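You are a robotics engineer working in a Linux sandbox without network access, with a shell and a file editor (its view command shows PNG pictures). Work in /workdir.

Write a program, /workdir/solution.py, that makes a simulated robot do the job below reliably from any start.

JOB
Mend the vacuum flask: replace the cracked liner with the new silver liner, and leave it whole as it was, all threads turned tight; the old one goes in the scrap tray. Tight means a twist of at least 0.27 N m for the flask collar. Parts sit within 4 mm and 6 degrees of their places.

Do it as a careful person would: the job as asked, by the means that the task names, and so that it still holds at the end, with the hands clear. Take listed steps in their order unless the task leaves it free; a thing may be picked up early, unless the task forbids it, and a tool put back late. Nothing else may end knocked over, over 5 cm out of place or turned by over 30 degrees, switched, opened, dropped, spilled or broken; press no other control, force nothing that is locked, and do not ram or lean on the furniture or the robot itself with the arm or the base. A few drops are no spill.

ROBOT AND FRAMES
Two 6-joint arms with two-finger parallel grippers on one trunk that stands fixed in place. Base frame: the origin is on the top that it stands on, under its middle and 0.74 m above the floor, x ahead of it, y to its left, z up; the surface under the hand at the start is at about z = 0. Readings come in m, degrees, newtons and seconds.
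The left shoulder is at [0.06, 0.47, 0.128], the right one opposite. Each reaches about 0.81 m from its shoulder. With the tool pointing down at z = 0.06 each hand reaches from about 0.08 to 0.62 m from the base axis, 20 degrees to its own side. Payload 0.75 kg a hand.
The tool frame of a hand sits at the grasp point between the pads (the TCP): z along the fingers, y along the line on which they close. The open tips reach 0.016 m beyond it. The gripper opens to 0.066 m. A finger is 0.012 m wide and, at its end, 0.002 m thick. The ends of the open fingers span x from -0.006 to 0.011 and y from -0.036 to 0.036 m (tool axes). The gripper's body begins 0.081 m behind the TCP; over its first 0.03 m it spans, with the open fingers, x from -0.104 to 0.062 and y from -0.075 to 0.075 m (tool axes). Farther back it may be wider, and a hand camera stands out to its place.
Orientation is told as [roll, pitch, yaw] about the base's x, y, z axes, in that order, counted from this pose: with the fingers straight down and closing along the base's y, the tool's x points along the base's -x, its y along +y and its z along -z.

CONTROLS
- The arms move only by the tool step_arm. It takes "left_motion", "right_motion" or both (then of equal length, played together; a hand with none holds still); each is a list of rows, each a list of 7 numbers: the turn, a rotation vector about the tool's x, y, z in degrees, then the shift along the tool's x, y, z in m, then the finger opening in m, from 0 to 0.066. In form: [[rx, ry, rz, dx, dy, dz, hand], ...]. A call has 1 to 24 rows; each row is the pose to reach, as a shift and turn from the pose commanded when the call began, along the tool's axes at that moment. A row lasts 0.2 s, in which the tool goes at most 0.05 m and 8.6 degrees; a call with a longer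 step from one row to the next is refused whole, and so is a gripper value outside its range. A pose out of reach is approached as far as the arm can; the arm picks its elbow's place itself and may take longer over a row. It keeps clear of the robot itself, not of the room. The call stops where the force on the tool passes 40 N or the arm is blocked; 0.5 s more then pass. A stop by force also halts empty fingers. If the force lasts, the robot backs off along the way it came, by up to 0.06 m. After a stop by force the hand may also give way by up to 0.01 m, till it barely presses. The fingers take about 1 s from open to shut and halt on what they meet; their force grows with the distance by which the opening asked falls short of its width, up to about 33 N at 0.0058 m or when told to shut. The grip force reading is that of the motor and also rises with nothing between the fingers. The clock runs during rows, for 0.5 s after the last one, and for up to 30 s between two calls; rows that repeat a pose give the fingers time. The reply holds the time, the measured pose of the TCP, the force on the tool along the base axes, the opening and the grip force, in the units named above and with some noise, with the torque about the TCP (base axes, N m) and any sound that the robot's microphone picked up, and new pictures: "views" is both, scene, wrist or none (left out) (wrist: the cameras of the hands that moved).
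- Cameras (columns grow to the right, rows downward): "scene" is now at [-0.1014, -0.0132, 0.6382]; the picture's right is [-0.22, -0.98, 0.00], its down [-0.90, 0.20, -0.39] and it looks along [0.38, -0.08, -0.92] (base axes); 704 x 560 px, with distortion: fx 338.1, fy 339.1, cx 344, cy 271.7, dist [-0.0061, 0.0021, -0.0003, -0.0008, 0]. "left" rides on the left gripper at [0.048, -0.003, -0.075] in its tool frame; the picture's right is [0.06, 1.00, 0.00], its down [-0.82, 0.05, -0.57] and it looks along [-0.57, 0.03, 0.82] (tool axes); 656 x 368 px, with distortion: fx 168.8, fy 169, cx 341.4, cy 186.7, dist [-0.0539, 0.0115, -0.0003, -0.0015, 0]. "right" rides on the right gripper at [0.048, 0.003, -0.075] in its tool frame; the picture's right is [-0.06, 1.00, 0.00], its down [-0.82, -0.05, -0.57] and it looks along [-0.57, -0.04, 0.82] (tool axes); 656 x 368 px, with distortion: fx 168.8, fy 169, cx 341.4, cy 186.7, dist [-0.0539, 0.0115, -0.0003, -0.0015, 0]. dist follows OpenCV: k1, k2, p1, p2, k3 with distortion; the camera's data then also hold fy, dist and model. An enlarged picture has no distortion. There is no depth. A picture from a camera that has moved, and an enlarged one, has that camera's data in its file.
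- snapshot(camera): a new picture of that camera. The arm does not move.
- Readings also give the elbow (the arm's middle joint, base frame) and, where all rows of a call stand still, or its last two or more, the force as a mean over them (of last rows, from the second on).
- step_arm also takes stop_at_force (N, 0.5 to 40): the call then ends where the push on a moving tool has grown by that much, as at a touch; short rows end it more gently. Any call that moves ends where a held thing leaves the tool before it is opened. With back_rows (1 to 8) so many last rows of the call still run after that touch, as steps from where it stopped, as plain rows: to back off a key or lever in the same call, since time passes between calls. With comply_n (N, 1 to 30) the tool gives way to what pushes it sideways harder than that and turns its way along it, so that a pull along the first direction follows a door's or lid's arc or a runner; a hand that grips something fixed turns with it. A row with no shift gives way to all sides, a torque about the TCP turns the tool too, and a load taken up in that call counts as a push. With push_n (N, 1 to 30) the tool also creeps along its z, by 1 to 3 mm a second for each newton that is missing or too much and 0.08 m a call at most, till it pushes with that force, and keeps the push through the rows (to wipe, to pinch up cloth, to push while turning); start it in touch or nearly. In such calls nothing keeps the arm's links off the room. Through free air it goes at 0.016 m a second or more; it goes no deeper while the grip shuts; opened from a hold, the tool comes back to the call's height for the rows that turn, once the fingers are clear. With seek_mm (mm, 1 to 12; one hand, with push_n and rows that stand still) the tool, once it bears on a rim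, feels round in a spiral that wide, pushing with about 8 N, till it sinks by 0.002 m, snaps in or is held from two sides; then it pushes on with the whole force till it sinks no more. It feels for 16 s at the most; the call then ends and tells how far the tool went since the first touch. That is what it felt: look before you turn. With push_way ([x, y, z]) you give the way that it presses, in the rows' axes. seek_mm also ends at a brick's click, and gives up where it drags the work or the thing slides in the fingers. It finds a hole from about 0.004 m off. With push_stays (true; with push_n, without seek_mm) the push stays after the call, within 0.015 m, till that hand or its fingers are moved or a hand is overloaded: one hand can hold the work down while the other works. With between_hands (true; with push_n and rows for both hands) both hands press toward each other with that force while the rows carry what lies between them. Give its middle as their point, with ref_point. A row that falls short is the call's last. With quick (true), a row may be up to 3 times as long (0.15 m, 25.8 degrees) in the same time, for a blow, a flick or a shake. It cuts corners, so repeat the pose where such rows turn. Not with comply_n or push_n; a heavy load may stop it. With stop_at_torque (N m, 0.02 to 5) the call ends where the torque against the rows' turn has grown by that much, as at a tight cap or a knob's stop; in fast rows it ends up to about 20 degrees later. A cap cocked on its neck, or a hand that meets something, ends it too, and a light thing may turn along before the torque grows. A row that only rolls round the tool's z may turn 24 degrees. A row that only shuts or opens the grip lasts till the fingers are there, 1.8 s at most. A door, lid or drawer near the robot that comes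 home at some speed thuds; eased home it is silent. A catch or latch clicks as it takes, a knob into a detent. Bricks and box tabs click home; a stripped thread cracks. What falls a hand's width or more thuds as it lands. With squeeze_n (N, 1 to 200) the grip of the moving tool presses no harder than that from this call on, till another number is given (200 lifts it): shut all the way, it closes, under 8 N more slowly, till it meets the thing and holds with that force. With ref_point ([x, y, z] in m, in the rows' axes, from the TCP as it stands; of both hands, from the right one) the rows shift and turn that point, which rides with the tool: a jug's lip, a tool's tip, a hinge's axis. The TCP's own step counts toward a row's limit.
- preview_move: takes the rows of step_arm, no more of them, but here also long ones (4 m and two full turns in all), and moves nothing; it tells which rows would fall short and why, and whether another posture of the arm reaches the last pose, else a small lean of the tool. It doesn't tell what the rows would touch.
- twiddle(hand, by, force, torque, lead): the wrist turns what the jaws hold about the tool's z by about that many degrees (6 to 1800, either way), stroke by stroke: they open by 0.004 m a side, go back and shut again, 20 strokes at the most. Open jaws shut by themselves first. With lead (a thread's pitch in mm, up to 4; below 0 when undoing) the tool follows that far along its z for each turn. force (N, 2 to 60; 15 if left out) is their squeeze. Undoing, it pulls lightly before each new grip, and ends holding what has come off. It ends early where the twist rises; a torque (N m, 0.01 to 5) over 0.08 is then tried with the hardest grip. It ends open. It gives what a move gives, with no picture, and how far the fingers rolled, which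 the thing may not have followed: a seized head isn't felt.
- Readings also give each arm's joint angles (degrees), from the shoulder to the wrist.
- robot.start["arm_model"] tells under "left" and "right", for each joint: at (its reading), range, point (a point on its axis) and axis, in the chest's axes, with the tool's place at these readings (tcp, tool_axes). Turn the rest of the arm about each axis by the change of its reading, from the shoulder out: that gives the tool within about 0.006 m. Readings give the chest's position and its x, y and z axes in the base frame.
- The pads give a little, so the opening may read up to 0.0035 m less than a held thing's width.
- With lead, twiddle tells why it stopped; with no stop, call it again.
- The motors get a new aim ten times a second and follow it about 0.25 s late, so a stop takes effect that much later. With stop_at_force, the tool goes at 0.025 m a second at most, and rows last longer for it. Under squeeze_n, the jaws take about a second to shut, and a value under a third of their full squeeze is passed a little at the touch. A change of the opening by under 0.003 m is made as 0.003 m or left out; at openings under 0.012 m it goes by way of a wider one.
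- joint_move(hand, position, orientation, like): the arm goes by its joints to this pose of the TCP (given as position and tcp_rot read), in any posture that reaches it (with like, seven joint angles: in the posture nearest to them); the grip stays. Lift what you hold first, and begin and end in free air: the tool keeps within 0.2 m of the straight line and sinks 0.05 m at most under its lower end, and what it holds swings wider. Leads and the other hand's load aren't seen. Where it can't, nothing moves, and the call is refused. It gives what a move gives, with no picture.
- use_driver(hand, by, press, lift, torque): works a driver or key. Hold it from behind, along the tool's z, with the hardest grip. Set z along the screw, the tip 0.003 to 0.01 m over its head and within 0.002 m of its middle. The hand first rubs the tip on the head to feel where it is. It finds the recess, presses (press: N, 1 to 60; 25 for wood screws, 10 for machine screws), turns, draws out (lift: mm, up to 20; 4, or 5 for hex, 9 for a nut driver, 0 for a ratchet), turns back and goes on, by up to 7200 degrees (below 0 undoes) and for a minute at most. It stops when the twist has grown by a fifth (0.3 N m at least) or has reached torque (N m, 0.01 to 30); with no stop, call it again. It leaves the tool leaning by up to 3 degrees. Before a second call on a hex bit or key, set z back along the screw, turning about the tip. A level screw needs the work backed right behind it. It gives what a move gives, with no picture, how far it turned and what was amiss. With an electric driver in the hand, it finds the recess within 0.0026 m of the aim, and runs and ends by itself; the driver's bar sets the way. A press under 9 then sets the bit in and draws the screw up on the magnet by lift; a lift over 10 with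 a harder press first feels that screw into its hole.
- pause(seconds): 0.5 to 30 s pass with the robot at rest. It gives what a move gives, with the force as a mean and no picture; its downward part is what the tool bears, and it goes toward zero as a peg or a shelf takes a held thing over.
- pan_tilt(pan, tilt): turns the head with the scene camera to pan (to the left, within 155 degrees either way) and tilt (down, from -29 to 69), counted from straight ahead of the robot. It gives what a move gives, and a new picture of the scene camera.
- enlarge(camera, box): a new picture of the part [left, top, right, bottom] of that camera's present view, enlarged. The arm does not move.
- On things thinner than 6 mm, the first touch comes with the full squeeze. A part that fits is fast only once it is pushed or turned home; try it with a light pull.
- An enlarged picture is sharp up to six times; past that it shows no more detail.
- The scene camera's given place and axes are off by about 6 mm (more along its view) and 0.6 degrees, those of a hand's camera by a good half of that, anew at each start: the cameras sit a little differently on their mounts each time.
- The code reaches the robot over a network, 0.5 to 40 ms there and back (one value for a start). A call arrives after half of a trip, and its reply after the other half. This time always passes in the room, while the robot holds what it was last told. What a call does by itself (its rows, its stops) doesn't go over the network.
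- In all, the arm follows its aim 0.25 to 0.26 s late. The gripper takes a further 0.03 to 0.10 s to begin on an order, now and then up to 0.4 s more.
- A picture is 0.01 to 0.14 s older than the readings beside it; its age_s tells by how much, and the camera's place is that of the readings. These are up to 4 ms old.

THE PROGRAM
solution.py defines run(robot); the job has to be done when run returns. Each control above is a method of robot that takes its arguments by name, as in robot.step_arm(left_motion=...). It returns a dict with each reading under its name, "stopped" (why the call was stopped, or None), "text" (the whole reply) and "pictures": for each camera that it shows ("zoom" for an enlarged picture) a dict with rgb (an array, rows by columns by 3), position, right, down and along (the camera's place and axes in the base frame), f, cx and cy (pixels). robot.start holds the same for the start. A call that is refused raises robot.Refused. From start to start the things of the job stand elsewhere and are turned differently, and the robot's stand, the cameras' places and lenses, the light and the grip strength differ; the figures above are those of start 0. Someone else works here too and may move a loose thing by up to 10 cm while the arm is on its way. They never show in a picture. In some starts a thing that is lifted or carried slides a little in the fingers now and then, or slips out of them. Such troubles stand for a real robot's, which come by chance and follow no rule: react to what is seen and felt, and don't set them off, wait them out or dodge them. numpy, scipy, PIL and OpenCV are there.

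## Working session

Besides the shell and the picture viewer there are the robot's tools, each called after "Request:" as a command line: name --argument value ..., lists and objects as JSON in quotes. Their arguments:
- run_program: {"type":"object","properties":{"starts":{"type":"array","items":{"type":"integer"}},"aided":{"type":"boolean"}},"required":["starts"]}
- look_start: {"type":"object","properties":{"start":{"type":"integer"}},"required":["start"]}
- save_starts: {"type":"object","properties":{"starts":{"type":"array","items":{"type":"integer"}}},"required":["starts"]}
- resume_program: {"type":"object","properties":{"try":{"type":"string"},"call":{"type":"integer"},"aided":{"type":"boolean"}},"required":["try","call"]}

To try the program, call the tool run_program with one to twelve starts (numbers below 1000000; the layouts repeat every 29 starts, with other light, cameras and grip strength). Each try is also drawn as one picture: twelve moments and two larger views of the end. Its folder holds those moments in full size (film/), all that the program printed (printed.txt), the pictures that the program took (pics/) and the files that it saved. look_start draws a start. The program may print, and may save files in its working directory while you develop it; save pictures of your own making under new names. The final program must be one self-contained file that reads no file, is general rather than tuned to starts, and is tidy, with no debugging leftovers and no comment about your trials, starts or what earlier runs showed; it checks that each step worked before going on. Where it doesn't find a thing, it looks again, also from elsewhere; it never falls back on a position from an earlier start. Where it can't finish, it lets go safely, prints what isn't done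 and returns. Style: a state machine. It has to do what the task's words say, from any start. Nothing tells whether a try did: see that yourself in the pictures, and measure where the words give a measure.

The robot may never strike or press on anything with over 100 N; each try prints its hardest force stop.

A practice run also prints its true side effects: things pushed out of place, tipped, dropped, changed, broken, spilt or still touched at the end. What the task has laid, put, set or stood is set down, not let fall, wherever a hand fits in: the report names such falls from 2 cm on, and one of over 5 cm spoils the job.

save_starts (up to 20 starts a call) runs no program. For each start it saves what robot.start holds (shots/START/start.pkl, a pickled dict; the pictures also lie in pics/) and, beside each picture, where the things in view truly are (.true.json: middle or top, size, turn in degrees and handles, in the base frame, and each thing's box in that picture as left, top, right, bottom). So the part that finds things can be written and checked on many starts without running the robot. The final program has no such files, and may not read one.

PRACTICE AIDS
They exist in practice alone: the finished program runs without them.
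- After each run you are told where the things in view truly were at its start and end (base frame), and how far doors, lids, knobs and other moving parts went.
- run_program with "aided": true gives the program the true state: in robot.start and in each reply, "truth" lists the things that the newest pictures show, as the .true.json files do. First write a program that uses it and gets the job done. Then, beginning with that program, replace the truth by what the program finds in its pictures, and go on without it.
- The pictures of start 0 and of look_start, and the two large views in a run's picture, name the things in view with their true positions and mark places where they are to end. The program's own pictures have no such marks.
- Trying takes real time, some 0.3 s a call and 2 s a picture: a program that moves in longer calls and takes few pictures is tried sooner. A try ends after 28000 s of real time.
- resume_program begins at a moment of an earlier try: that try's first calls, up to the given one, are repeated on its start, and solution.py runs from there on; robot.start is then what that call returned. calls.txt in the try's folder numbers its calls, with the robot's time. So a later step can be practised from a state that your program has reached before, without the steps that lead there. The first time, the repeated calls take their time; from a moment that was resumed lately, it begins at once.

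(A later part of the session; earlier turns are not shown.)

Request:
run_program --starts '[13,29,30,31,32,33,34,35,36,39,40,47]' --aided true

```text
start 13: the program ran to its end; ended at 1251 s after 787 calls; force stops 0; side effects: none; picture: runs/052_start13/film.png
truly, at the start (base frame, m): flask casing middle [0.138, -0.005, 0.068], turned -174.0 degrees; new silver liner middle [-0.152, 0.185, 0.088], turned 24.0 degrees; flask collar middle [0.163, -0.003, 0.157], turned -174.0 degrees; flask cup middle [0.163, -0.003, 0.194], turned -174.0 degrees; scrap top [0.041, -0.195, 0.004], turned 94.0 degrees; scrap tray middle [0.041, -0.195, 0.02], turned 94.0 degrees; liner holder middle [0.048, 0.2, 0.02], turned 90.0 degrees
truly, at the end (base frame, m): flask casing middle [0.142, -0.004, 0.068], turned -168.0 degrees; flask collar middle [0.166, 0.001, 0.157], turned -75.0 degrees; flask cup middle [0.166, 0.001, 0.194], turned 155.0 degrees; cracked liner middle [0.029, -0.159, 0.092], turned -68.0 degrees
Could not put the next part in: the seal is not where it should be.
The flask is mended, and the cracked liner is in the scrap tray.

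start 29: the program ran to its end; ended at 969 s after 596 calls; force stops 0; side effects: none; picture: runs/052_start29/film.png
truly, at the start (base frame, m): flask casing middle [0.126, -0.126, 0.068], turned -105.0 degrees; new silver liner middle [0.0, -0.33, 0.088], turned 3.0 degrees; flask collar middle [0.133, -0.102, 0.157], turned -105.0 degrees; flask cup middle [0.133, -0.102, 0.194], turned -105.0 degrees; scrap top [0.128, 0.231, 0.004], turned -60.0 degrees; leaflet middle [0.348, -0.162, 0.133], turned -99.0 degrees; liner holder middle [0.102, -0.3, 0.02], turned -90.0 degrees
truly, at the end (base frame, m): flask casing middle [0.153, -0.095, 0.068], turned 61.0 degrees; new silver liner middle [-0.011, -0.312, 0.088], turned 0.0 degrees; rubber seal middle [-0.101, -0.258, 0.006], turned 135.0 degrees; cork middle [-0.105, -0.139, 0.018], turned 103.0 degrees; flask collar middle [0.339, -0.477, 0.034], turned 60.0 degrees; flask cup middle [-0.003, -0.179, 0.024], turned 56.0 degrees; cracked liner middle [0.1, 0.284, 0.092], turned 60.0 degrees; scrap top [0.128, 0.231, 0.004], turned -60.0 degrees; leaflet middle [0.348, -0.162, 0.133], turned -99.0 degrees; liner holder middle [0.102, -0.3, 0.02], turned -90.0 degrees; scrap tray middle [0.128, 0.231, 0.02], turned -60.0 degrees
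Could not put the cracked liner in the scrap tray: the left arm is held up.
Could not put the next part in: the right arm was stopped in row 6 (right hand): the held thing left the tool; the commanded pose is now the measured one.
Could not put the next part in: the new liner is not where it should be.
Could not put the next part in: the new liner is not where it should be.
Could not put the next part in: the new liner is not where it should be.
Could not put the next part in: the new liner is not where it should be.
Could not put the next part in: the new liner is not where it should be.
Could not put the next part in: the new liner is not where it should be.
Could not put the next part in: the new liner is not where it should be.
Could not put the next part in: the new liner is not where it should be.
Could not put the next part in: the new liner is not where it should be.
Could not put the next part in: the new liner is not where it should be.
Not done: the seal is not in the flask; the collar is not in the flask; the cork is not in the flask; the cup is not in the flask.

start 30: the program ran to its end; ended at 1226 s after 761 calls; force stops 0; side effects: none; picture: runs/052_start30/film.png
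truly, at the start (base frame, m): flask casing middle [0.212, -0.095, 0.068], turned -6.0 degrees; new silver liner middle [0.192, -0.197, 0.088], turned 172.0 degrees; flask collar middle [0.187, -0.092, 0.157], turned -6.0 degrees; flask cup middle [0.187, -0.092, 0.194], turned -6.0 degrees; scrap top [0.098, 0.218, 0.004], turned -84.0 degrees; leaflet middle [0.463, -0.01, 0.133], turned -76.0 degrees; liner holder middle [0.202, -0.3, 0.02], turned -90.0 degrees; scrap tray middle [0.098, 0.218, 0.02], turned -84.0 degrees
truly, at the end (base frame, m): flask casing middle [0.148, -0.112, 0.068], turned 74.0 degrees; new silver liner middle [0.14, -0.136, 0.1], turned -173.0 degrees; rubber seal middle [0.14, -0.137, 0.16], turned 61.0 degrees; cork middle [0.334, -0.258, 0.018], turned 56.0 degrees; flask collar middle [0.335, -0.376, 0.034], turned -142.0 degrees; flask cup middle [0.313, -0.157, 0.024], turned 41.0 degrees; cracked liner middle [0.097, 0.256, 0.092], turned 74.0 degrees; scrap top [0.098, 0.218, 0.004], turned -84.0 degrees; liner holder middle [0.202, -0.3, 0.02], turned -90.0 degrees; scrap tray middle [0.098, 0.218, 0.02], turned -84.0 degrees
Could not make the topmost part fast: the seal is not on the liner's neck.
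Could not find everything on the bench: the seal is nowhere to be seen.
Could not find everything on the bench: the seal is nowhere to be seen.
Could not find everything on the bench: the seal is nowhere to be seen.
Could not make the topmost part fast: the seal is not on the liner's neck.
Could not make the topmost part fast: the seal is not on the liner's neck.
Could not make the topmost part fast: the seal is not on the liner's neck.
Could not make the topmost part fast: the seal is not on the liner's neck.
Could not make the topmost part fast: the seal is not on the liner's neck.
Could not make the topmost part fast: the seal is not on the liner's neck.
Could not make the topmost part fast: the seal is not on the liner's neck.
Could not make the topmost part fast: the seal is not on the liner's neck.
Not done: the seal is not in the flask; the collar is not in the flask; the cork is not in the flask; the cup is not in the flask.

start 31: the program ran to its end; ended at 1536 s after 984 calls; force stops 0; side effects: none; picture: runs/052_start31/film.png
truly, at the start (base frame, m): flask casing middle [0.253, 0.017, 0.068], turned -43.0 degrees; new silver liner middle [0.065, -0.222, 0.032], turned 178.0 degrees; flask collar middle [0.234, 0.034, 0.157], turned -43.0 degrees; flask cup middle [0.234, 0.034, 0.194], turned -43.0 degrees; scrap top [0.056, 0.189, 0.004], turned -82.0 degrees; leaflet middle [0.47, 0.081, 0.133], turned -96.0 degrees; scrap tray middle [0.056, 0.189, 0.02], turned -82.0 degrees; liner holder middle [0.202, -0.25, 0.02], turned -90.0 degrees
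truly, at the end (base frame, m): flask casing middle [0.08, -0.132, 0.068], turned 57.0 degrees; flask collar middle [0.066, -0.153, 0.157], turned -77.0 degrees; flask cup middle [0.066, -0.153, 0.194], turned -38.0 degrees; cracked liner middle [0.064, 0.234, 0.092], turned 58.0 degrees; scrap top [0.056, 0.189, 0.004], turned -82.0 degrees; liner holder middle [0.202, -0.25, 0.02], turned -90.0 degrees
Could not stand a loose part where it is handy: the new liner has left the fingers.
Could not put the next part in: the collar is not where it should be.
The flask is mended, and the cracked liner is in the scrap tray.

start 32: the program ran to its end; ended at 1322 s after 838 calls; force stops 0; side effects: none; picture: runs/052_start32/film.png
truly, at the start (base frame, m): flask casing middle [0.093, -0.133, 0.068], turned -143.0 degrees; new silver liner middle [0.14, 0.019, 0.088], turned -12.0 degrees; flask collar middle [0.113, -0.118, 0.157], turned -143.0 degrees; flask cup middle [0.113, -0.118, 0.194], turned -143.0 degrees; scrap top [0.199, 0.226, 0.004], turned -62.0 degrees; liner holder middle [0.152, -0.3, 0.02], turned -90.0 degrees; scrap tray middle [0.199, 0.226, 0.02], turned -62.0 degrees
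truly, at the end (base frame, m): flask casing middle [0.089, -0.131, 0.068], turned -149.0 degrees; flask collar middle [0.11, -0.118, 0.157], turned 38.0 degrees; flask cup middle [0.11, -0.118, 0.194], turned -144.0 degrees; cracked liner middle [0.184, 0.271, 0.092], turned 89.0 degrees; scrap top [0.199, 0.226, 0.004], turned -62.0 degrees; liner holder middle [0.152, -0.3, 0.02], turned -90.0 degrees; scrap tray middle [0.199, 0.226, 0.02], turned -62.0 degrees
The flask is mended, and the cracked liner is in the scrap tray.

start 33: the program ran to its end; ended at 1230 s after 800 calls; force stops 0; side effects: none; picture: runs/052_start33/film.png
truly, at the start (base frame, m): flask casing middle [0.229, -0.088, 0.068], turned -58.0 degrees; new silver liner middle [0.328, -0.229, 0.088], turned -3.0 degrees; flask collar middle [0.215, -0.067, 0.157], turned -58.0 degrees; flask cup middle [0.215, -0.067, 0.194], turned -58.0 degrees; scrap top [0.187, 0.226, 0.004], turned -58.0 degrees; leaflet middle [0.498, -0.021, 0.133], turned -85.0 degrees; scrap tray middle [0.187, 0.226, 0.02], turned -58.0 degrees; liner holder middle [0.202, -0.3, 0.02], turned -90.0 degrees
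truly, at the end (base frame, m): flask casing middle [0.228, -0.091, 0.068], turned -62.0 degrees; new silver liner middle [0.217, -0.068, 0.1], turned -98.0 degrees; flask collar middle [0.216, -0.068, 0.157], turned 167.0 degrees; flask cup middle [0.216, -0.068, 0.194], turned -61.0 degrees; cracked liner middle [0.16, 0.275, 0.092], turned 76.0 degrees; scrap top [0.187, 0.226, 0.004], turned -58.0 degrees; liner holder middle [0.202, -0.3, 0.02], turned -90.0 degrees; scrap tray middle [0.187, 0.226, 0.02], turned -58.0 degrees
The flask is mended, and the cracked liner is in the scrap tray.

start 34: the program ran to its end; ended at 1515 s after 1016 calls; force stops 0; side effects: none; picture: runs/052_start34/film.png
truly, at the start (base frame, m): flask casing middle [0.233, -0.012, 0.068], turned -133.0 degrees; new silver liner middle [0.089, -0.197, 0.088], turned 85.0 degrees; flask collar middle [0.25, 0.006, 0.157], turned -133.0 degrees; flask cup middle [0.25, 0.006, 0.194], turned -133.0 degrees; scrap top [0.086, 0.206, 0.004], turned -100.0 degrees; leaflet middle [0.466, 0.017, 0.133], turned -85.0 degrees; liner holder middle [0.202, -0.25, 0.02], turned -90.0 degrees; scrap tray middle [0.086, 0.206, 0.02], turned -100.0 degrees
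truly, at the end (base frame, m): flask casing middle [0.206, 0.022, 0.068], turned -143.0 degrees; flask collar middle [0.226, 0.037, 0.157], turned 81.0 degrees; flask cup middle [0.226, 0.037, 0.194], turned -162.0 degrees; cracked liner middle [0.085, 0.154, 0.092], turned 59.0 degrees; scrap top [0.086, 0.206, 0.004], turned -100.0 degrees; liner holder middle [0.202, -0.25, 0.02], turned -90.0 degrees; scrap tray middle [0.086, 0.206, 0.02], turned -100.0 degrees
Could not put the next part in: the seal is not where it should be.
Could not stand a loose part where it is handy: neither arm can move the seal.
Could not put the flask back: the flask does not show in the fingers.
Could not make the topmost part fast: the right arm cannot get at the cup.
Could not make the topmost part fast: the right arm cannot get at the cup.
Could not make the topmost part fast: the right arm cannot get at the cup.
Could not make the topmost part fast: the right arm cannot get at the cup.
Could not make the topmost part fast: the right arm cannot get at the cup.
Could not make the topmost part fast: the right arm cannot get at the cup.
Could not make the topmost part fast: the right arm cannot get at the cup.
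Could not make the topmost part fast: the right arm cannot get at the cup.
Could not make the topmost part fast: the right arm cannot get at the cup.
Not done: the cup is not fast.

start 35: the program ran to its end; ended at 1268 s after 827 calls; force stops 0; side effects: none; picture: runs/052_start35/film.png
truly, at the start (base frame, m): flask casing middle [0.211, -0.104, 0.068], turned -108.0 degrees; new silver liner middle [0.199, -0.387, 0.088], turned 11.0 degrees; flask collar middle [0.219, -0.08, 0.157], turned -108.0 degrees; flask cup middle [0.219, -0.08, 0.194], turned -108.0 degrees; scrap top [0.151, 0.214, 0.004], turned -61.0 degrees; leaflet middle [0.419, -0.177, 0.133], turned -85.0 degrees; liner holder middle [0.152, -0.3, 0.02], turned -90.0 degrees; scrap tray middle [0.151, 0.214, 0.02], turned -61.0 degrees
truly, at the end (base frame, m): flask casing middle [0.204, -0.103, 0.068], turned -117.0 degrees; new silver liner middle [0.216, -0.079, 0.1], turned -129.0 degrees; flask collar middle [0.215, -0.08, 0.157], turned 96.0 degrees; flask cup middle [0.215, -0.08, 0.194], turned -107.0 degrees; cracked liner middle [0.135, 0.252, 0.092], turned 67.0 degrees; scrap top [0.151, 0.214, 0.004], turned -61.0 degrees; leaflet middle [0.419, -0.177, 0.133], turned -85.0 degrees; liner holder middle [0.152, -0.3, 0.02], turned -90.0 degrees; scrap tray middle [0.151, 0.214, 0.02], turned -61.0 degrees
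The flask is mended, and the cracked liner is in the scrap tray.

start 36: the program ran to its end; ended at 1254 s after 803 calls; force stops 0; side effects: none; picture: runs/052_start36/film.png
truly, at the start (base frame, m): flask casing middle [0.142, -0.03, 0.068], turned -110.0 degrees; new silver liner middle [0.059, -0.165, 0.088], turned -15.0 degrees; flask collar middle [0.151, -0.006, 0.157], turned -110.0 degrees; flask cup middle [0.151, -0.006, 0.194], turned -110.0 degrees; scrap top [0.173, 0.236, 0.004], turned -73.0 degrees; leaflet middle [0.435, 0.022, 0.133], turned -91.0 degrees; scrap tray middle [0.173, 0.236, 0.02], turned -73.0 degrees; liner holder middle [0.152, -0.3, 0.02], turned -90.0 degrees
truly, at the end (base frame, m): flask casing middle [0.143, -0.035, 0.068], turned -114.0 degrees; flask collar middle [0.153, -0.012, 0.157], turned 68.0 degrees; flask cup middle [0.153, -0.012, 0.194], turned -174.0 degrees; cracked liner middle [0.162, 0.28, 0.092], turned 78.0 degrees; scrap top [0.173, 0.236, 0.004], turned -73.0 degrees; liner holder middle [0.152, -0.3, 0.02], turned -90.0 degrees; scrap tray middle [0.173, 0.236, 0.02], turned -73.0 degrees
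The flask is mended, and the cracked liner is in the scrap tray.

start 39: the program ran to its end; ended at 1017 s after 625 calls; force stops 0; side effects: none; picture: runs/052_start39/film.png
truly, at the start (base frame, m): flask casing middle [0.186, -0.062, 0.068], turned -133.0 degrees; new silver liner middle [-0.032, -0.1, 0.088], turned 104.0 degrees; flask collar middle [0.204, -0.044, 0.157], turned -133.0 degrees; flask cup middle [0.204, -0.044, 0.194], turned -133.0 degrees; scrap top [0.265, 0.279, 0.004], turned -111.0 degrees; leaflet middle [0.431, -0.145, 0.133], turned -84.0 degrees; scrap tray middle [0.265, 0.279, 0.02], turned -111.0 degrees; liner holder middle [0.152, -0.25, 0.02], turned -90.0 degrees
truly, at the end (base frame, m): flask casing middle [0.131, -0.055, 0.068], turned 62.0 degrees; new silver liner middle [0.12, -0.076, 0.1], turned -138.0 degrees; rubber seal middle [0.125, -0.073, 0.187], turned -87.0 degrees; cork middle [0.259, -0.157, 0.018], turned 29.0 degrees; flask collar middle [0.342, -0.457, 0.034], turned -129.0 degrees; flask cup middle [0.28, -0.317, 0.024], turned 27.0 degrees; cracked liner middle [0.249, 0.233, 0.092], turned 86.0 degrees; scrap top [0.265, 0.279, 0.004], turned -111.0 degrees; scrap tray middle [0.265, 0.279, 0.02], turned -111.0 degrees; liner holder middle [0.152, -0.25, 0.02], turned -90.0 degrees; leaflet middle [0.431, -0.145, 0.133], turned -84.0 degrees
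Could not make the topmost part fast: the seal is not on the liner's neck.
Could not make the topmost part fast: the seal is not on the liner's neck.
Could not make the topmost part fast: the seal is not on the liner's neck.
Could not make the topmost part fast: the seal is not on the liner's neck.
Could not make the topmost part fast: the seal is not on the liner's neck.
Could not make the topmost part fast: the seal is not on the liner's neck.
Could not make the topmost part fast: the seal is not on the liner's neck.
Could not make the topmost part fast: the seal is not on the liner's neck.
Could not make the topmost part fast: the seal is not on the liner's neck.
Could not make the topmost part fast: the seal is not on the liner's neck.
Could not make the topmost part fast: the seal is not on the liner's neck.
Could not make the topmost part fast: the seal is not on the liner's neck.
Not done: the seal is not in the flask; the collar is not in the flask; the cork is not in the flask; the cup is not in the flask.

start 40: the program ran to its end; ended at 832 s after 549 calls; force stops 0; side effects: none; picture: runs/052_start40/film.png
truly, at the start (base frame, m): flask casing middle [0.156, -0.098, 0.068], turned -46.0 degrees; new silver liner middle [0.269, -0.33, 0.088], turned -88.0 degrees; flask collar middle [0.138, -0.08, 0.157], turned -46.0 degrees; flask cup middle [0.138, -0.08, 0.194], turned -46.0 degrees; scrap top [0.158, 0.133, 0.004], turned -96.0 degrees; liner holder middle [0.202, -0.25, 0.02], turned -90.0 degrees; leaflet middle [0.381, -0.004, 0.133], turned -88.0 degrees
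truly, at the end (base frame, m): flask casing middle [0.114, -0.12, 0.068], turned 55.0 degrees; new silver liner middle [0.269, -0.33, 0.088], turned -88.0 degrees; rubber seal middle [-0.006, -0.239, 0.006], turned 45.0 degrees; cork middle [0.334, -0.457, 0.018], turned -23.0 degrees; flask collar middle [0.474, -0.477, 0.034], turned 180.0 degrees; flask cup middle [0.413, -0.318, 0.024], turned -23.0 degrees; cracked liner middle [0.16, 0.089, 0.092], turned 72.0 degrees; scrap top [0.158, 0.133, 0.004], turned -96.0 degrees; liner holder middle [0.202, -0.25, 0.02], turned -90.0 degrees
Could not take the flask's handle: the handle is out of reach.
Could not take the flask's handle: the handle is out of reach.
Could not take the flask's handle: the handle is out of reach.
Could not take the flask's handle: the handle is out of reach.
Could not take the flask's handle: the handle is out of reach.
Could not take the flask's handle: the handle is out of reach.
Could not take the flask's handle: the handle is out of reach.
Could not take the flask's handle: the handle is out of reach.
Could not take the flask's handle: the handle is out of reach.
Could not take the flask's handle: the handle is out of reach.
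Could not take the flask's handle: the handle is out of reach.
Could not take the flask's handle: the handle is out of reach.
Not done: the new liner is not in the flask; the seal is not in the flask; the collar is not in the flask; the cork is not in the flask; the cup is not in the flask.

start 47: the program ran to its end; ended at 1277 s after 794 calls; force stops 0; side effects: none; picture: runs/052_start47/film.png
truly, at the start (base frame, m): flask casing middle [0.157, 0.035, 0.068], turned -100.0 degrees; new silver liner middle [0.175, -0.119, 0.088], turned 17.0 degrees; flask collar middle [0.161, 0.06, 0.157], turned -100.0 degrees; flask cup middle [0.161, 0.06, 0.194], turned -100.0 degrees; scrap top [0.217, 0.263, 0.004], turned -77.0 degrees; scrap tray middle [0.217, 0.263, 0.02], turned -77.0 degrees; liner holder middle [0.202, -0.25, 0.02], turned -90.0 degrees
truly, at the end (base frame, m): flask casing middle [0.098, -0.115, 0.068], turned 49.0 degrees; flask collar middle [0.082, -0.135, 0.157], turned -162.0 degrees; flask cup middle [0.082, -0.135, 0.194], turned 58.0 degrees; cracked liner middle [0.207, 0.321, 0.092], turned 103.0 degrees; scrap top [0.217, 0.263, 0.004], turned -77.0 degrees; scrap tray middle [0.217, 0.263, 0.02], turned -77.0 degrees; liner holder middle [0.202, -0.25, 0.02], turned -90.0 degrees
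The flask is mended, and the cracked liner is in the scrap tray.
```

```bash
cd /workdir; grep -n "TROUBLE" runs/052_start29/log.txt | head -4; n=$(grep -n "TROUBLE" runs/052_start29/log.txt | head -1 | cut -d: -f1); sed -n "$((n-26)),$((n+6))p" runs/052_start29/log.txt | cut -c1-170; echo ....;  n=$(grep -n "TROUBLE" runs/052_start29/log.txt | sed -n 2p | cut -d: -f1); sed -n "$((n-16)),$((n+42))p" runs/052_start29/log.txt | cut -c1-170
```

```text
358:[272 t=488] !! TROUBLE the left arm is held up
550:[434 t=729] !! TROUBLE the right arm was stopped in row 6 (right hand): the held thing left the tool; the commanded pose is now the measured one
574:[452 t=759] !! TROUBLE the new liner is not where it should be
595:[467 t=779] !! TROUBLE the new liner is not where it should be
[250 t=446]   R 4r p=[-106.3 -263.    39.9] q=[126.9  -4.4 134.3   3.3  50.5 -57. ] F=[-0.1, -0.9, -5.4] Mz=0.02 gap=66.0/0   
[251 t=448]   R 4r p=[-106.  -263.7   45. ] q=[126.9  -5.3 134.    3.3  51.7 -57. ] F=[0.2, -0.8, -5.8] Mz=-0.02 gap=66.0/0   
[251 t=448]  > feel short 1.6 off [ 0.3 -0.1 -1.6]
[251 t=448] == SURVEY inside=['cracked liner']
[252 t=452]   R 14r p=[ 159.4 -224.9  230. ] q=[ 65.7 -17.4 107.9   3.   90.3 -21.7] F=[-0.2, 0.5, -5.2] Mz=0.02 gap=66.0/0   
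[253 t=455]   R 13r p=[ 275.6 -415.5  340.4] q=[ 12.  -21.6  89.8   2.7 112.2   8.7] F=[-4.2, -1.4, -6.3] Mz=0.04 gap=66.0/0   
[255 t=456]   fit#42 None top=[   4.4 -329.2  171.5] d=[ 1.1 -3.  -4.5] ax=[ 0.2 -0.2] sup=0.84 sc=0.77
[255 t=456]  > find_part new liner True [   3.3 -326.1   -0. ]
[255 t=456] == SCRAP inside=['cracked liner']
[256 t=460]   L 4r p=[170.7 -52.   85.8] q=[ 63.9  25.8  95.5  61.3  48.1 -98.4] F=[-2.6, 5.4, -1.6] Mz=0.15 gap=9.6/33   
[257 t=461]   L 1r p=[171.1 -51.8  85.4] q=[ 63.9  25.8  95.5  61.1  48.  -98.4] F=[-2.0, 2.5, -0.1] Mz=0.04 gap=66.0/0 {'squeeze_n': 200}  
[258 t=464]   L 9r p=[194.9 -13.2 123.2] q=[ 58.6  18.7  98.9  57.8  53.9 -97.5] F=[3.1, -6.9, -2.2] Mz=0.11 gap=66.0/0   
[259 t=468]   L 20r p=[274.6 423.6 341.5] q=[ 13.1 -21.4  89.4  -1.  113.4  13.2] F=[0.5, -0.5, -4.0] Mz=-0.02 gap=66.0/0   
[260 t=473]   L 18r p=[128.  -59.8 222.8] q=[ 85.9   8.6  90.4 -13.7  39.4  17.3] F=[-0.2, 6.4, -1.5] Mz=0.08 gap=66.0/0   
[261 t=473]   fit#43 cream+red top=[ 140.  -120.3  135.7] d=[-1.4 -1.4  0.2] ax=[-0.1  0. ] sup=0.56 sc=0.68
[262 t=473]   fit#44 tarnish top=[ 140.  -122.6  188.9] d=[ 0.  -2.3  0.3] ax=[ 0.  -0.1] sup=0.84 sc=0.73
[263 t=476]   L 5r p=[130.9 -80.9 213.7] q=[ 85.7  12.4  87.4 -13.7  37.4  17.6] F=[-0.6, 9.1, -2.4] Mz=0.04 gap=66.0/0   
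[264 t=477]   L 4r p=[129.6 -81.5 212.4] q=[ 86.   12.6  87.4 -14.7  37.4  18.6] F=[0.6, -1.0, 2.8] Mz=-0.04 gap=66.0/0   
[265 t=479]   L 4r p=[129.4 -78.2 210.6] q=[ 85.9  12.3  87.9 -14.2  37.8  17.8] F=[0.9, -5.7, -1.5] Mz=-0.03 gap=66.0/0   
[266 t=480]   L 4r p=[129.  -80.  214.8] q=[ 85.9  12.3  87.4 -13.8  37.8  17.6] F=[-1.1, 10.4, -2.7] Mz=-0.01 gap=66.0/0   
[267 t=481]   L 4r p=[130.5 -81.3 212.1] q=[ 85.8  12.6  87.3 -14.1  37.6  17.6] F=[0.1, -1.1, 3.0] Mz=0.08 gap=66.0/0   
[268 t=483]   L 4r p=[131.  -79.7 211.3] q=[ 85.6  12.6  87.3 -13.6  38.   17.1] F=[0.0, -5.5, -2.0] Mz=-0.04 gap=66.0/0   
[269 t=484]   L 4r p=[130.2 -81.  215.3] q=[ 85.8  12.3  87.4 -14.1  37.3  17.9] F=[0.2, -10.0, 1.1] Mz=0.07 gap=66.0/0   
[270 t=485]   L 4r p=[129.6 -79.5 212.6] q=[ 85.9  12.3  87.7 -14.2  37.6  18.2] F=[-0.1, -1.3, 4.3] Mz=-0.01 gap=66.0/0   
[271 t=487]   L 4r p=[129.2 -80.3 209.2] q=[ 85.9  12.8  87.5 -14.   37.8  18. ] F=[-0.5, 8.6, -2.6] Mz=-0.05 gap=66.0/0   
[272 t=488]   L 5r p=[130.9 -83.  216.8] q=[ 85.7  12.7  86.6 -13.9  37.8  17.7] F=[0.6, -5.3, -0.7] Mz=0.05 gap=66.0/0   
[272 t=488] !! TROUBLE the left arm is held up
[272 t=488] == RECOVER inside=['cracked liner']
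[273 t=490]   L 5r p=[129.9 -82.9 217.1] q=[ 85.7  12.6  86.6 -13.5  37.8  17.7] F=[0.6, -3.3, 2.0] Mz=0.01 gap=66.0/0   
[274 t=491]   L 4r p=[129.9 -82.6 216.7] q=[ 85.7  12.6  86.7 -13.5  37.8  17.7] F=[0.8, -6.7, 2.0] Mz=0.01 gap=66.0/0   
[275 t=492]   L 1r p=[129.8 -82.5 216.6] q=[ 85.7  12.6  86.7 -13.5  37.8  17.7] F=[0.5, -5.1, 2.1] Mz=-0.02 gap=66.0/0 {'squeeze_n': 200}  
[276 t=494]   L 8r p=[120.8 -50.  247. ] q=[ 86.6   5.6  90.2 -12.8  41.5  17. ] F=[0.6, -9.8, 1.7] Mz=-0.04 gap=66.0/0   
[277 t=495]   L 1r p=[120.7 -49.9 246.9] q=[ 86.6   5.5  90.2 -12.8  41.6  17. ] F=[1.5, -9.5, 1.4] Mz=-0.04 gap=66.0/0 {'squeeze_n': 200}  
....
[421 t=711]   R 4r p=[  -5.5 -335.6  189.1] q=[112.5 -40.5 131.7   2.6  89.1 -26.2] F=[-0.9, 0.3, 3.6] Mz=0.0 gap=66.0/0   
[422 t=712]   R 4r p=[  -5.8 -335.5  185.9] q=[112.5 -40.5 132.3   2.6  88.5 -26.3] F=[0.0, -1.4, 3.8] Mz=0.03 gap=66.0/0   
[423 t=714]   R 4r p=[  -5.9 -335.2  182.8] q=[112.5 -40.4 132.9   2.6  87.8 -25.8] F=[0.1, -0.1, 4.1] Mz=0.03 gap=66.0/0   
[424 t=715]   R 4r p=[  -5.  -335.5  181. ] q=[112.5 -40.2 133.1   2.4  87.8 -25.9] F=[0.2, -1.2, 2.0] Mz=-0.02 gap=66.0/0   
[425 t=716]   R 4r p=[  -5.6 -335.   178.9] q=[112.5 -40.2 133.5   2.5  87.1 -26.3] F=[-1.2, 3.9, 4.0] Mz=0.01 gap=66.0/0   
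[426 t=718]   R 4r p=[  -6.2 -335.   177.4] q=[112.7 -40.3 133.8   2.5  86.6 -25.8] F=[-0.7, 5.2, 3.4] Mz=0.04 gap=66.0/0   
[427 t=719]   R 4r p=[  -6.7 -334.   173.5] q=[112.6 -39.8 134.3   2.6  85.9 -25.9] F=[-0.5, -1.7, 1.8] Mz=-0.01 gap=66.0/0   
[428 t=720]   R 4r p=[  -5.7 -335.2  172. ] q=[112.6 -39.9 134.7   2.5  85.9 -26. ] F=[-1.9, 3.6, 2.9] Mz=0.0 gap=66.0/0   
[429 t=722]   R 4r p=[  -5.4 -335.3  169.5] q=[112.5 -40.1 135.2   2.5  85.4 -26.1] F=[-2.6, 4.3, 3.8] Mz=0.0 gap=66.0/0   
[430 t=723]   R 4r p=[  -5.6 -335.3  166.5] q=[112.6 -40.  135.8   2.5  84.7 -26.1] F=[0.9, -0.2, 2.7] Mz=0.03 gap=66.0/0   
[430 t=723]  > feel short -0.5 off [-0.2  0.1 -0.5]
[431 t=724]   R 1r p=[  -5.8 -335.3  166. ] q=[112.7 -39.9 135.8   2.5  84.7 -26.1] F=[2.4, -1.0, 4.5] Mz=0.07 gap=34.8/33 {'squeeze_n': 200}  
[432 t=726]   R 5r p=[  -5.8 -335.2  180.9] q=[112.8 -39.9 132.9   2.4  87.9 -26. ] F=[-0.1, 1.0, -5.0] Mz=-0.02 gap=34.8/33   
[433 t=726]   fit#60 None top=[   1.  -332.2  190.8] d=[-0.6 -0.4  0. ] ax=[-0.6  0.1] sup=0.88 sc=0.66
[433 t=726]  > check_hold new liner touch@[2.3 0.5 7. ] tilt [-0.1  0.3]
[434 t=729]   R 13r p=[ -32.4 -269.   253. ] q=[112.5 -25.3 109.9   2.5  96.4 -26.5] F=[0.0, 0.4, -1.2] Mz=-0.01 gap=0.0/24  stopped in row 6 (right hand): the held thing
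[434 t=729] !! TROUBLE the right arm was stopped in row 6 (right hand): the held thing left the tool; the commanded pose is now the measured one
[434 t=729] == RECOVER inside=[]
[435 t=730]   R 4r p=[ -32.9 -268.6  253. ] q=[112.6 -25.3 109.9   2.4  96.2 -26.5] F=[-0.7, 2.4, -2.1] Mz=0.02 gap=0.0/23   
[436 t=732]   R 4r p=[ -33.5 -268.8  253.4] q=[112.7 -25.3 109.9   2.4  96.2 -26.3] F=[-0.1, -1.0, -3.6] Mz=0.01 gap=0.0/23   
[437 t=733]   R 1r p=[ -33.4 -268.5  253.7] q=[112.7 -25.3 109.8   2.4  96.2 -26.3] F=[-0.5, 0.7, 0.0] Mz=0.04 gap=66.0/0 {'squeeze_n': 200}  
[438 t=735]   R 7r p=[ -34.  -267.8  299.5] q=[112.8 -23.8  99.8   2.5 104.5 -26.5] F=[2.1, -4.0, -4.3] Mz=-0.04 gap=66.0/0   
[439 t=736]   R 1r p=[ -34.2 -267.8  299.6] q=[112.8 -23.8  99.8   2.5 104.5 -26.5] F=[1.7, -2.5, -4.5] Mz=-0.02 gap=66.0/0 {'squeeze_n': 200}  
[439 t=736] == SURVEY inside=[]
[440 t=741]   R 20r p=[ 278.3 -415.6  337. ] q=[ 11.3 -21.   90.    3.2 112.    7.9] F=[-3.3, 0.1, -4.6] Mz=0.03 gap=66.0/0   
[441 t=744]   R 15r p=[ 132.7 -159.6  351.6] q=[ 75.1  -2.7  69.    3.  114.1 -18.5] F=[-2.2, -7.4, -7.3] Mz=0.03 gap=66.0/0   
[442 t=746]   R 4r p=[ 136.1 -158.4  347.5] q=[ 74.8  -2.7  69.8   2.5 113.3 -18.8] F=[0.2, 1.4, 4.6] Mz=0.03 gap=66.0/0   
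[443 t=746]   fit#61 None top=[ 131.9 -126.1  186.6] d=[-8.8 -7.2  0.1] ax=[-2.5  1.3] sup=0.49 sc=0.32
[443 t=746]   fit#62 None top=[ 139.3 -138.5  224.4] d=[ -1.4 -19.5  20.9] ax=[-0.6 -1.7] sup=0.50 sc=0.35
[443 t=746]   fit#63 None top=[ 141.3 -134.3  212.8] d=[  0.7 -15.4  -7.7] ax=[ 0.7 -7.8] sup=0.53 sc=0.36
[444 t=750]   R 15r p=[ 274.5 -415.2  340.6] q=[ 12.  -21.6  89.9   2.8 112.3   8.8] F=[5.5, 0.6, 7.0] Mz=0.04 gap=66.0/0   
[446 t=751]   fit#64 tarnish top=[ 95.7 286.3 179.7] d=[-7.1  7.7 -2.4] ax=[ 0.1 -0.5] sup=0.83 sc=0.77
[446 t=751]  > find_part cracked liner True [102.8 278.6   6.1]
[446 t=751] == PUT_ON inside=['new liner']
[447 t=756]   R 12r p=[ 124.1 -159.2  227.7] q=[76.6 -8.  99.1  2.7 88.9 28.2] F=[-0.4, -2.8, 0.2] Mz=0.03 gap=66.0/0   
[448 t=757]   R 4r p=[ 123.5 -164.   225.3] q=[ 76.6  -8.7 100.4   2.6  88.6  27.7] F=[1.9, 7.2, 3.4] Mz=0.0 gap=66.0/0   
[449 t=758]   L 1r p=[173.3 -48.2  81.9] q=[ 63.6  25.6  96.6  61.6  47.5 -98.4] F=[-1.8, 4.3, -1.3] Mz=0.11 gap=29.7/0 {'squeeze_n': 200}  
[450 t=759]   L 1r p=[173.3 -48.2  82. ] q=[ 63.6  25.6  96.5  61.6  47.5 -98.4] F=[-1.1, 0.7, 0.8] Mz=0.07 gap=11.1/33 {'squeeze_n': 200}  
[451 t=759]   fit#65 cream+red top=[ 141.  -118.5  135.9] d=[0.3 0.4 2.4] ax=[-0.2 -0.3] sup=0.71 sc=0.71
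[452 t=759]   fit#66 None top=[ 144.3 -122.3  189.2] d=[ 3.3 -3.8  0.3] ax=[ 0.8 -0.1] sup=0.35 sc=0.18
[452 t=759] !! TROUBLE the new liner is not where it should be
[452 t=759] == RECOVER inside=['new liner']
[453 t=762]   R 4r p=[ 123.3 -164.4  225. ] q=[ 76.6  -8.8 100.6   2.7  88.5  27.7] F=[0.0, 2.6, 0.6] Mz=-0.05 gap=66.0/0   
[454 t=763]   R 4r p=[ 123.2 -164.5  224.9] q=[ 76.6  -8.8 100.6   2.7  88.5  27.7] F=[1.0, 2.3, 0.3] Mz=0.02 gap=66.0/0   
[455 t=764]   R 1r p=[ 123.1 -164.4  224.6] q=[ 76.6  -8.8 100.6   2.7  88.5  27.7] F=[0.8, 1.5, -0.2] Mz=0.01 gap=66.0/0 {'squeeze_n': 200}  
[456 t=766]   R 8r p=[ 122.7 -166.   266.7] q=[76.6 -8.5 92.3  2.8 96.9 27.8] F=[-1.8, -5.6, -5.4] Mz=-0.03 gap=66.0/0   
[457 t=767]   R 1r p=[ 122.7 -165.9  266.9] q=[76.6 -8.5 92.2  2.8 96.9 27.8] F=[-2.7, -5.8, -4.8] Mz=-0.02 gap=66.0/0 {'squeeze_n': 200}  
[457 t=767] == SURVEY inside=['new liner']
[458 t=770]   R 11r p=[ 276.8 -417.1  338.9] q=[ 11.2 -20.9  89.7   3.1 112.7   7.7] F=[0.9, -0.2, -4.9] Mz=-0.05 gap=66.0/0   
[460 t=771]   fit#67 cream+red top=[ 139.2 -112.3  132.5] d=[-1.8  6.2 -3.5] ax=[-0.4 -0.1] sup=0.66 sc=0.71
[460 t=771]   handle 62 q=0.57
[460 t=771]  > find_flask True [ 141.  -118.5    0.9] 62.0
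[461 t=771]   fit#68 tarnish top=[ 95.7 286.3 179.7] d=[-7.1  7.7 -2.4] ax=[ 0.1 -0.5] sup=0.82 sc=0.77
[461 t=771]  > find_part cracked liner True [102.8 278.6   6.1]
[461 t=771] == PUT_ON inside=['new liner']
[462 t=776]   R 12r p=[ 123.2 -160.8  228.9] q=[76.9 -8.3 99.2  2.4 89.2 28.5] F=[-1.1, -6.1, -2.9] Mz=-0.01 gap=66.0/0   
[463 t=777]   R 4r p=[ 124.2 -159.5  225. ] q=[76.6 -8.1 99.8  2.7 88.3 28.1] F=[-0.5, 1.4, 3.2] Mz=-0.02 gap=66.0/0   
[464 t=778]   L 1r p=[173.2 -48.4  82.3] q=[ 63.6  25.6  96.5  61.5  47.5 -98.5] F=[-0.3, 0.8, -0.1] Mz=0.04 gap=30.0/0 {'squeeze_n': 200}  
[465 t=779]   L 1r p=[173.2 -48.4  82.4] q=[ 63.6  25.6  96.5  61.6  47.5 -98.7] F=[-0.1, 0.2, -0.8] Mz=0.0 gap=10.8/33 {'squeeze_n': 200}  
```

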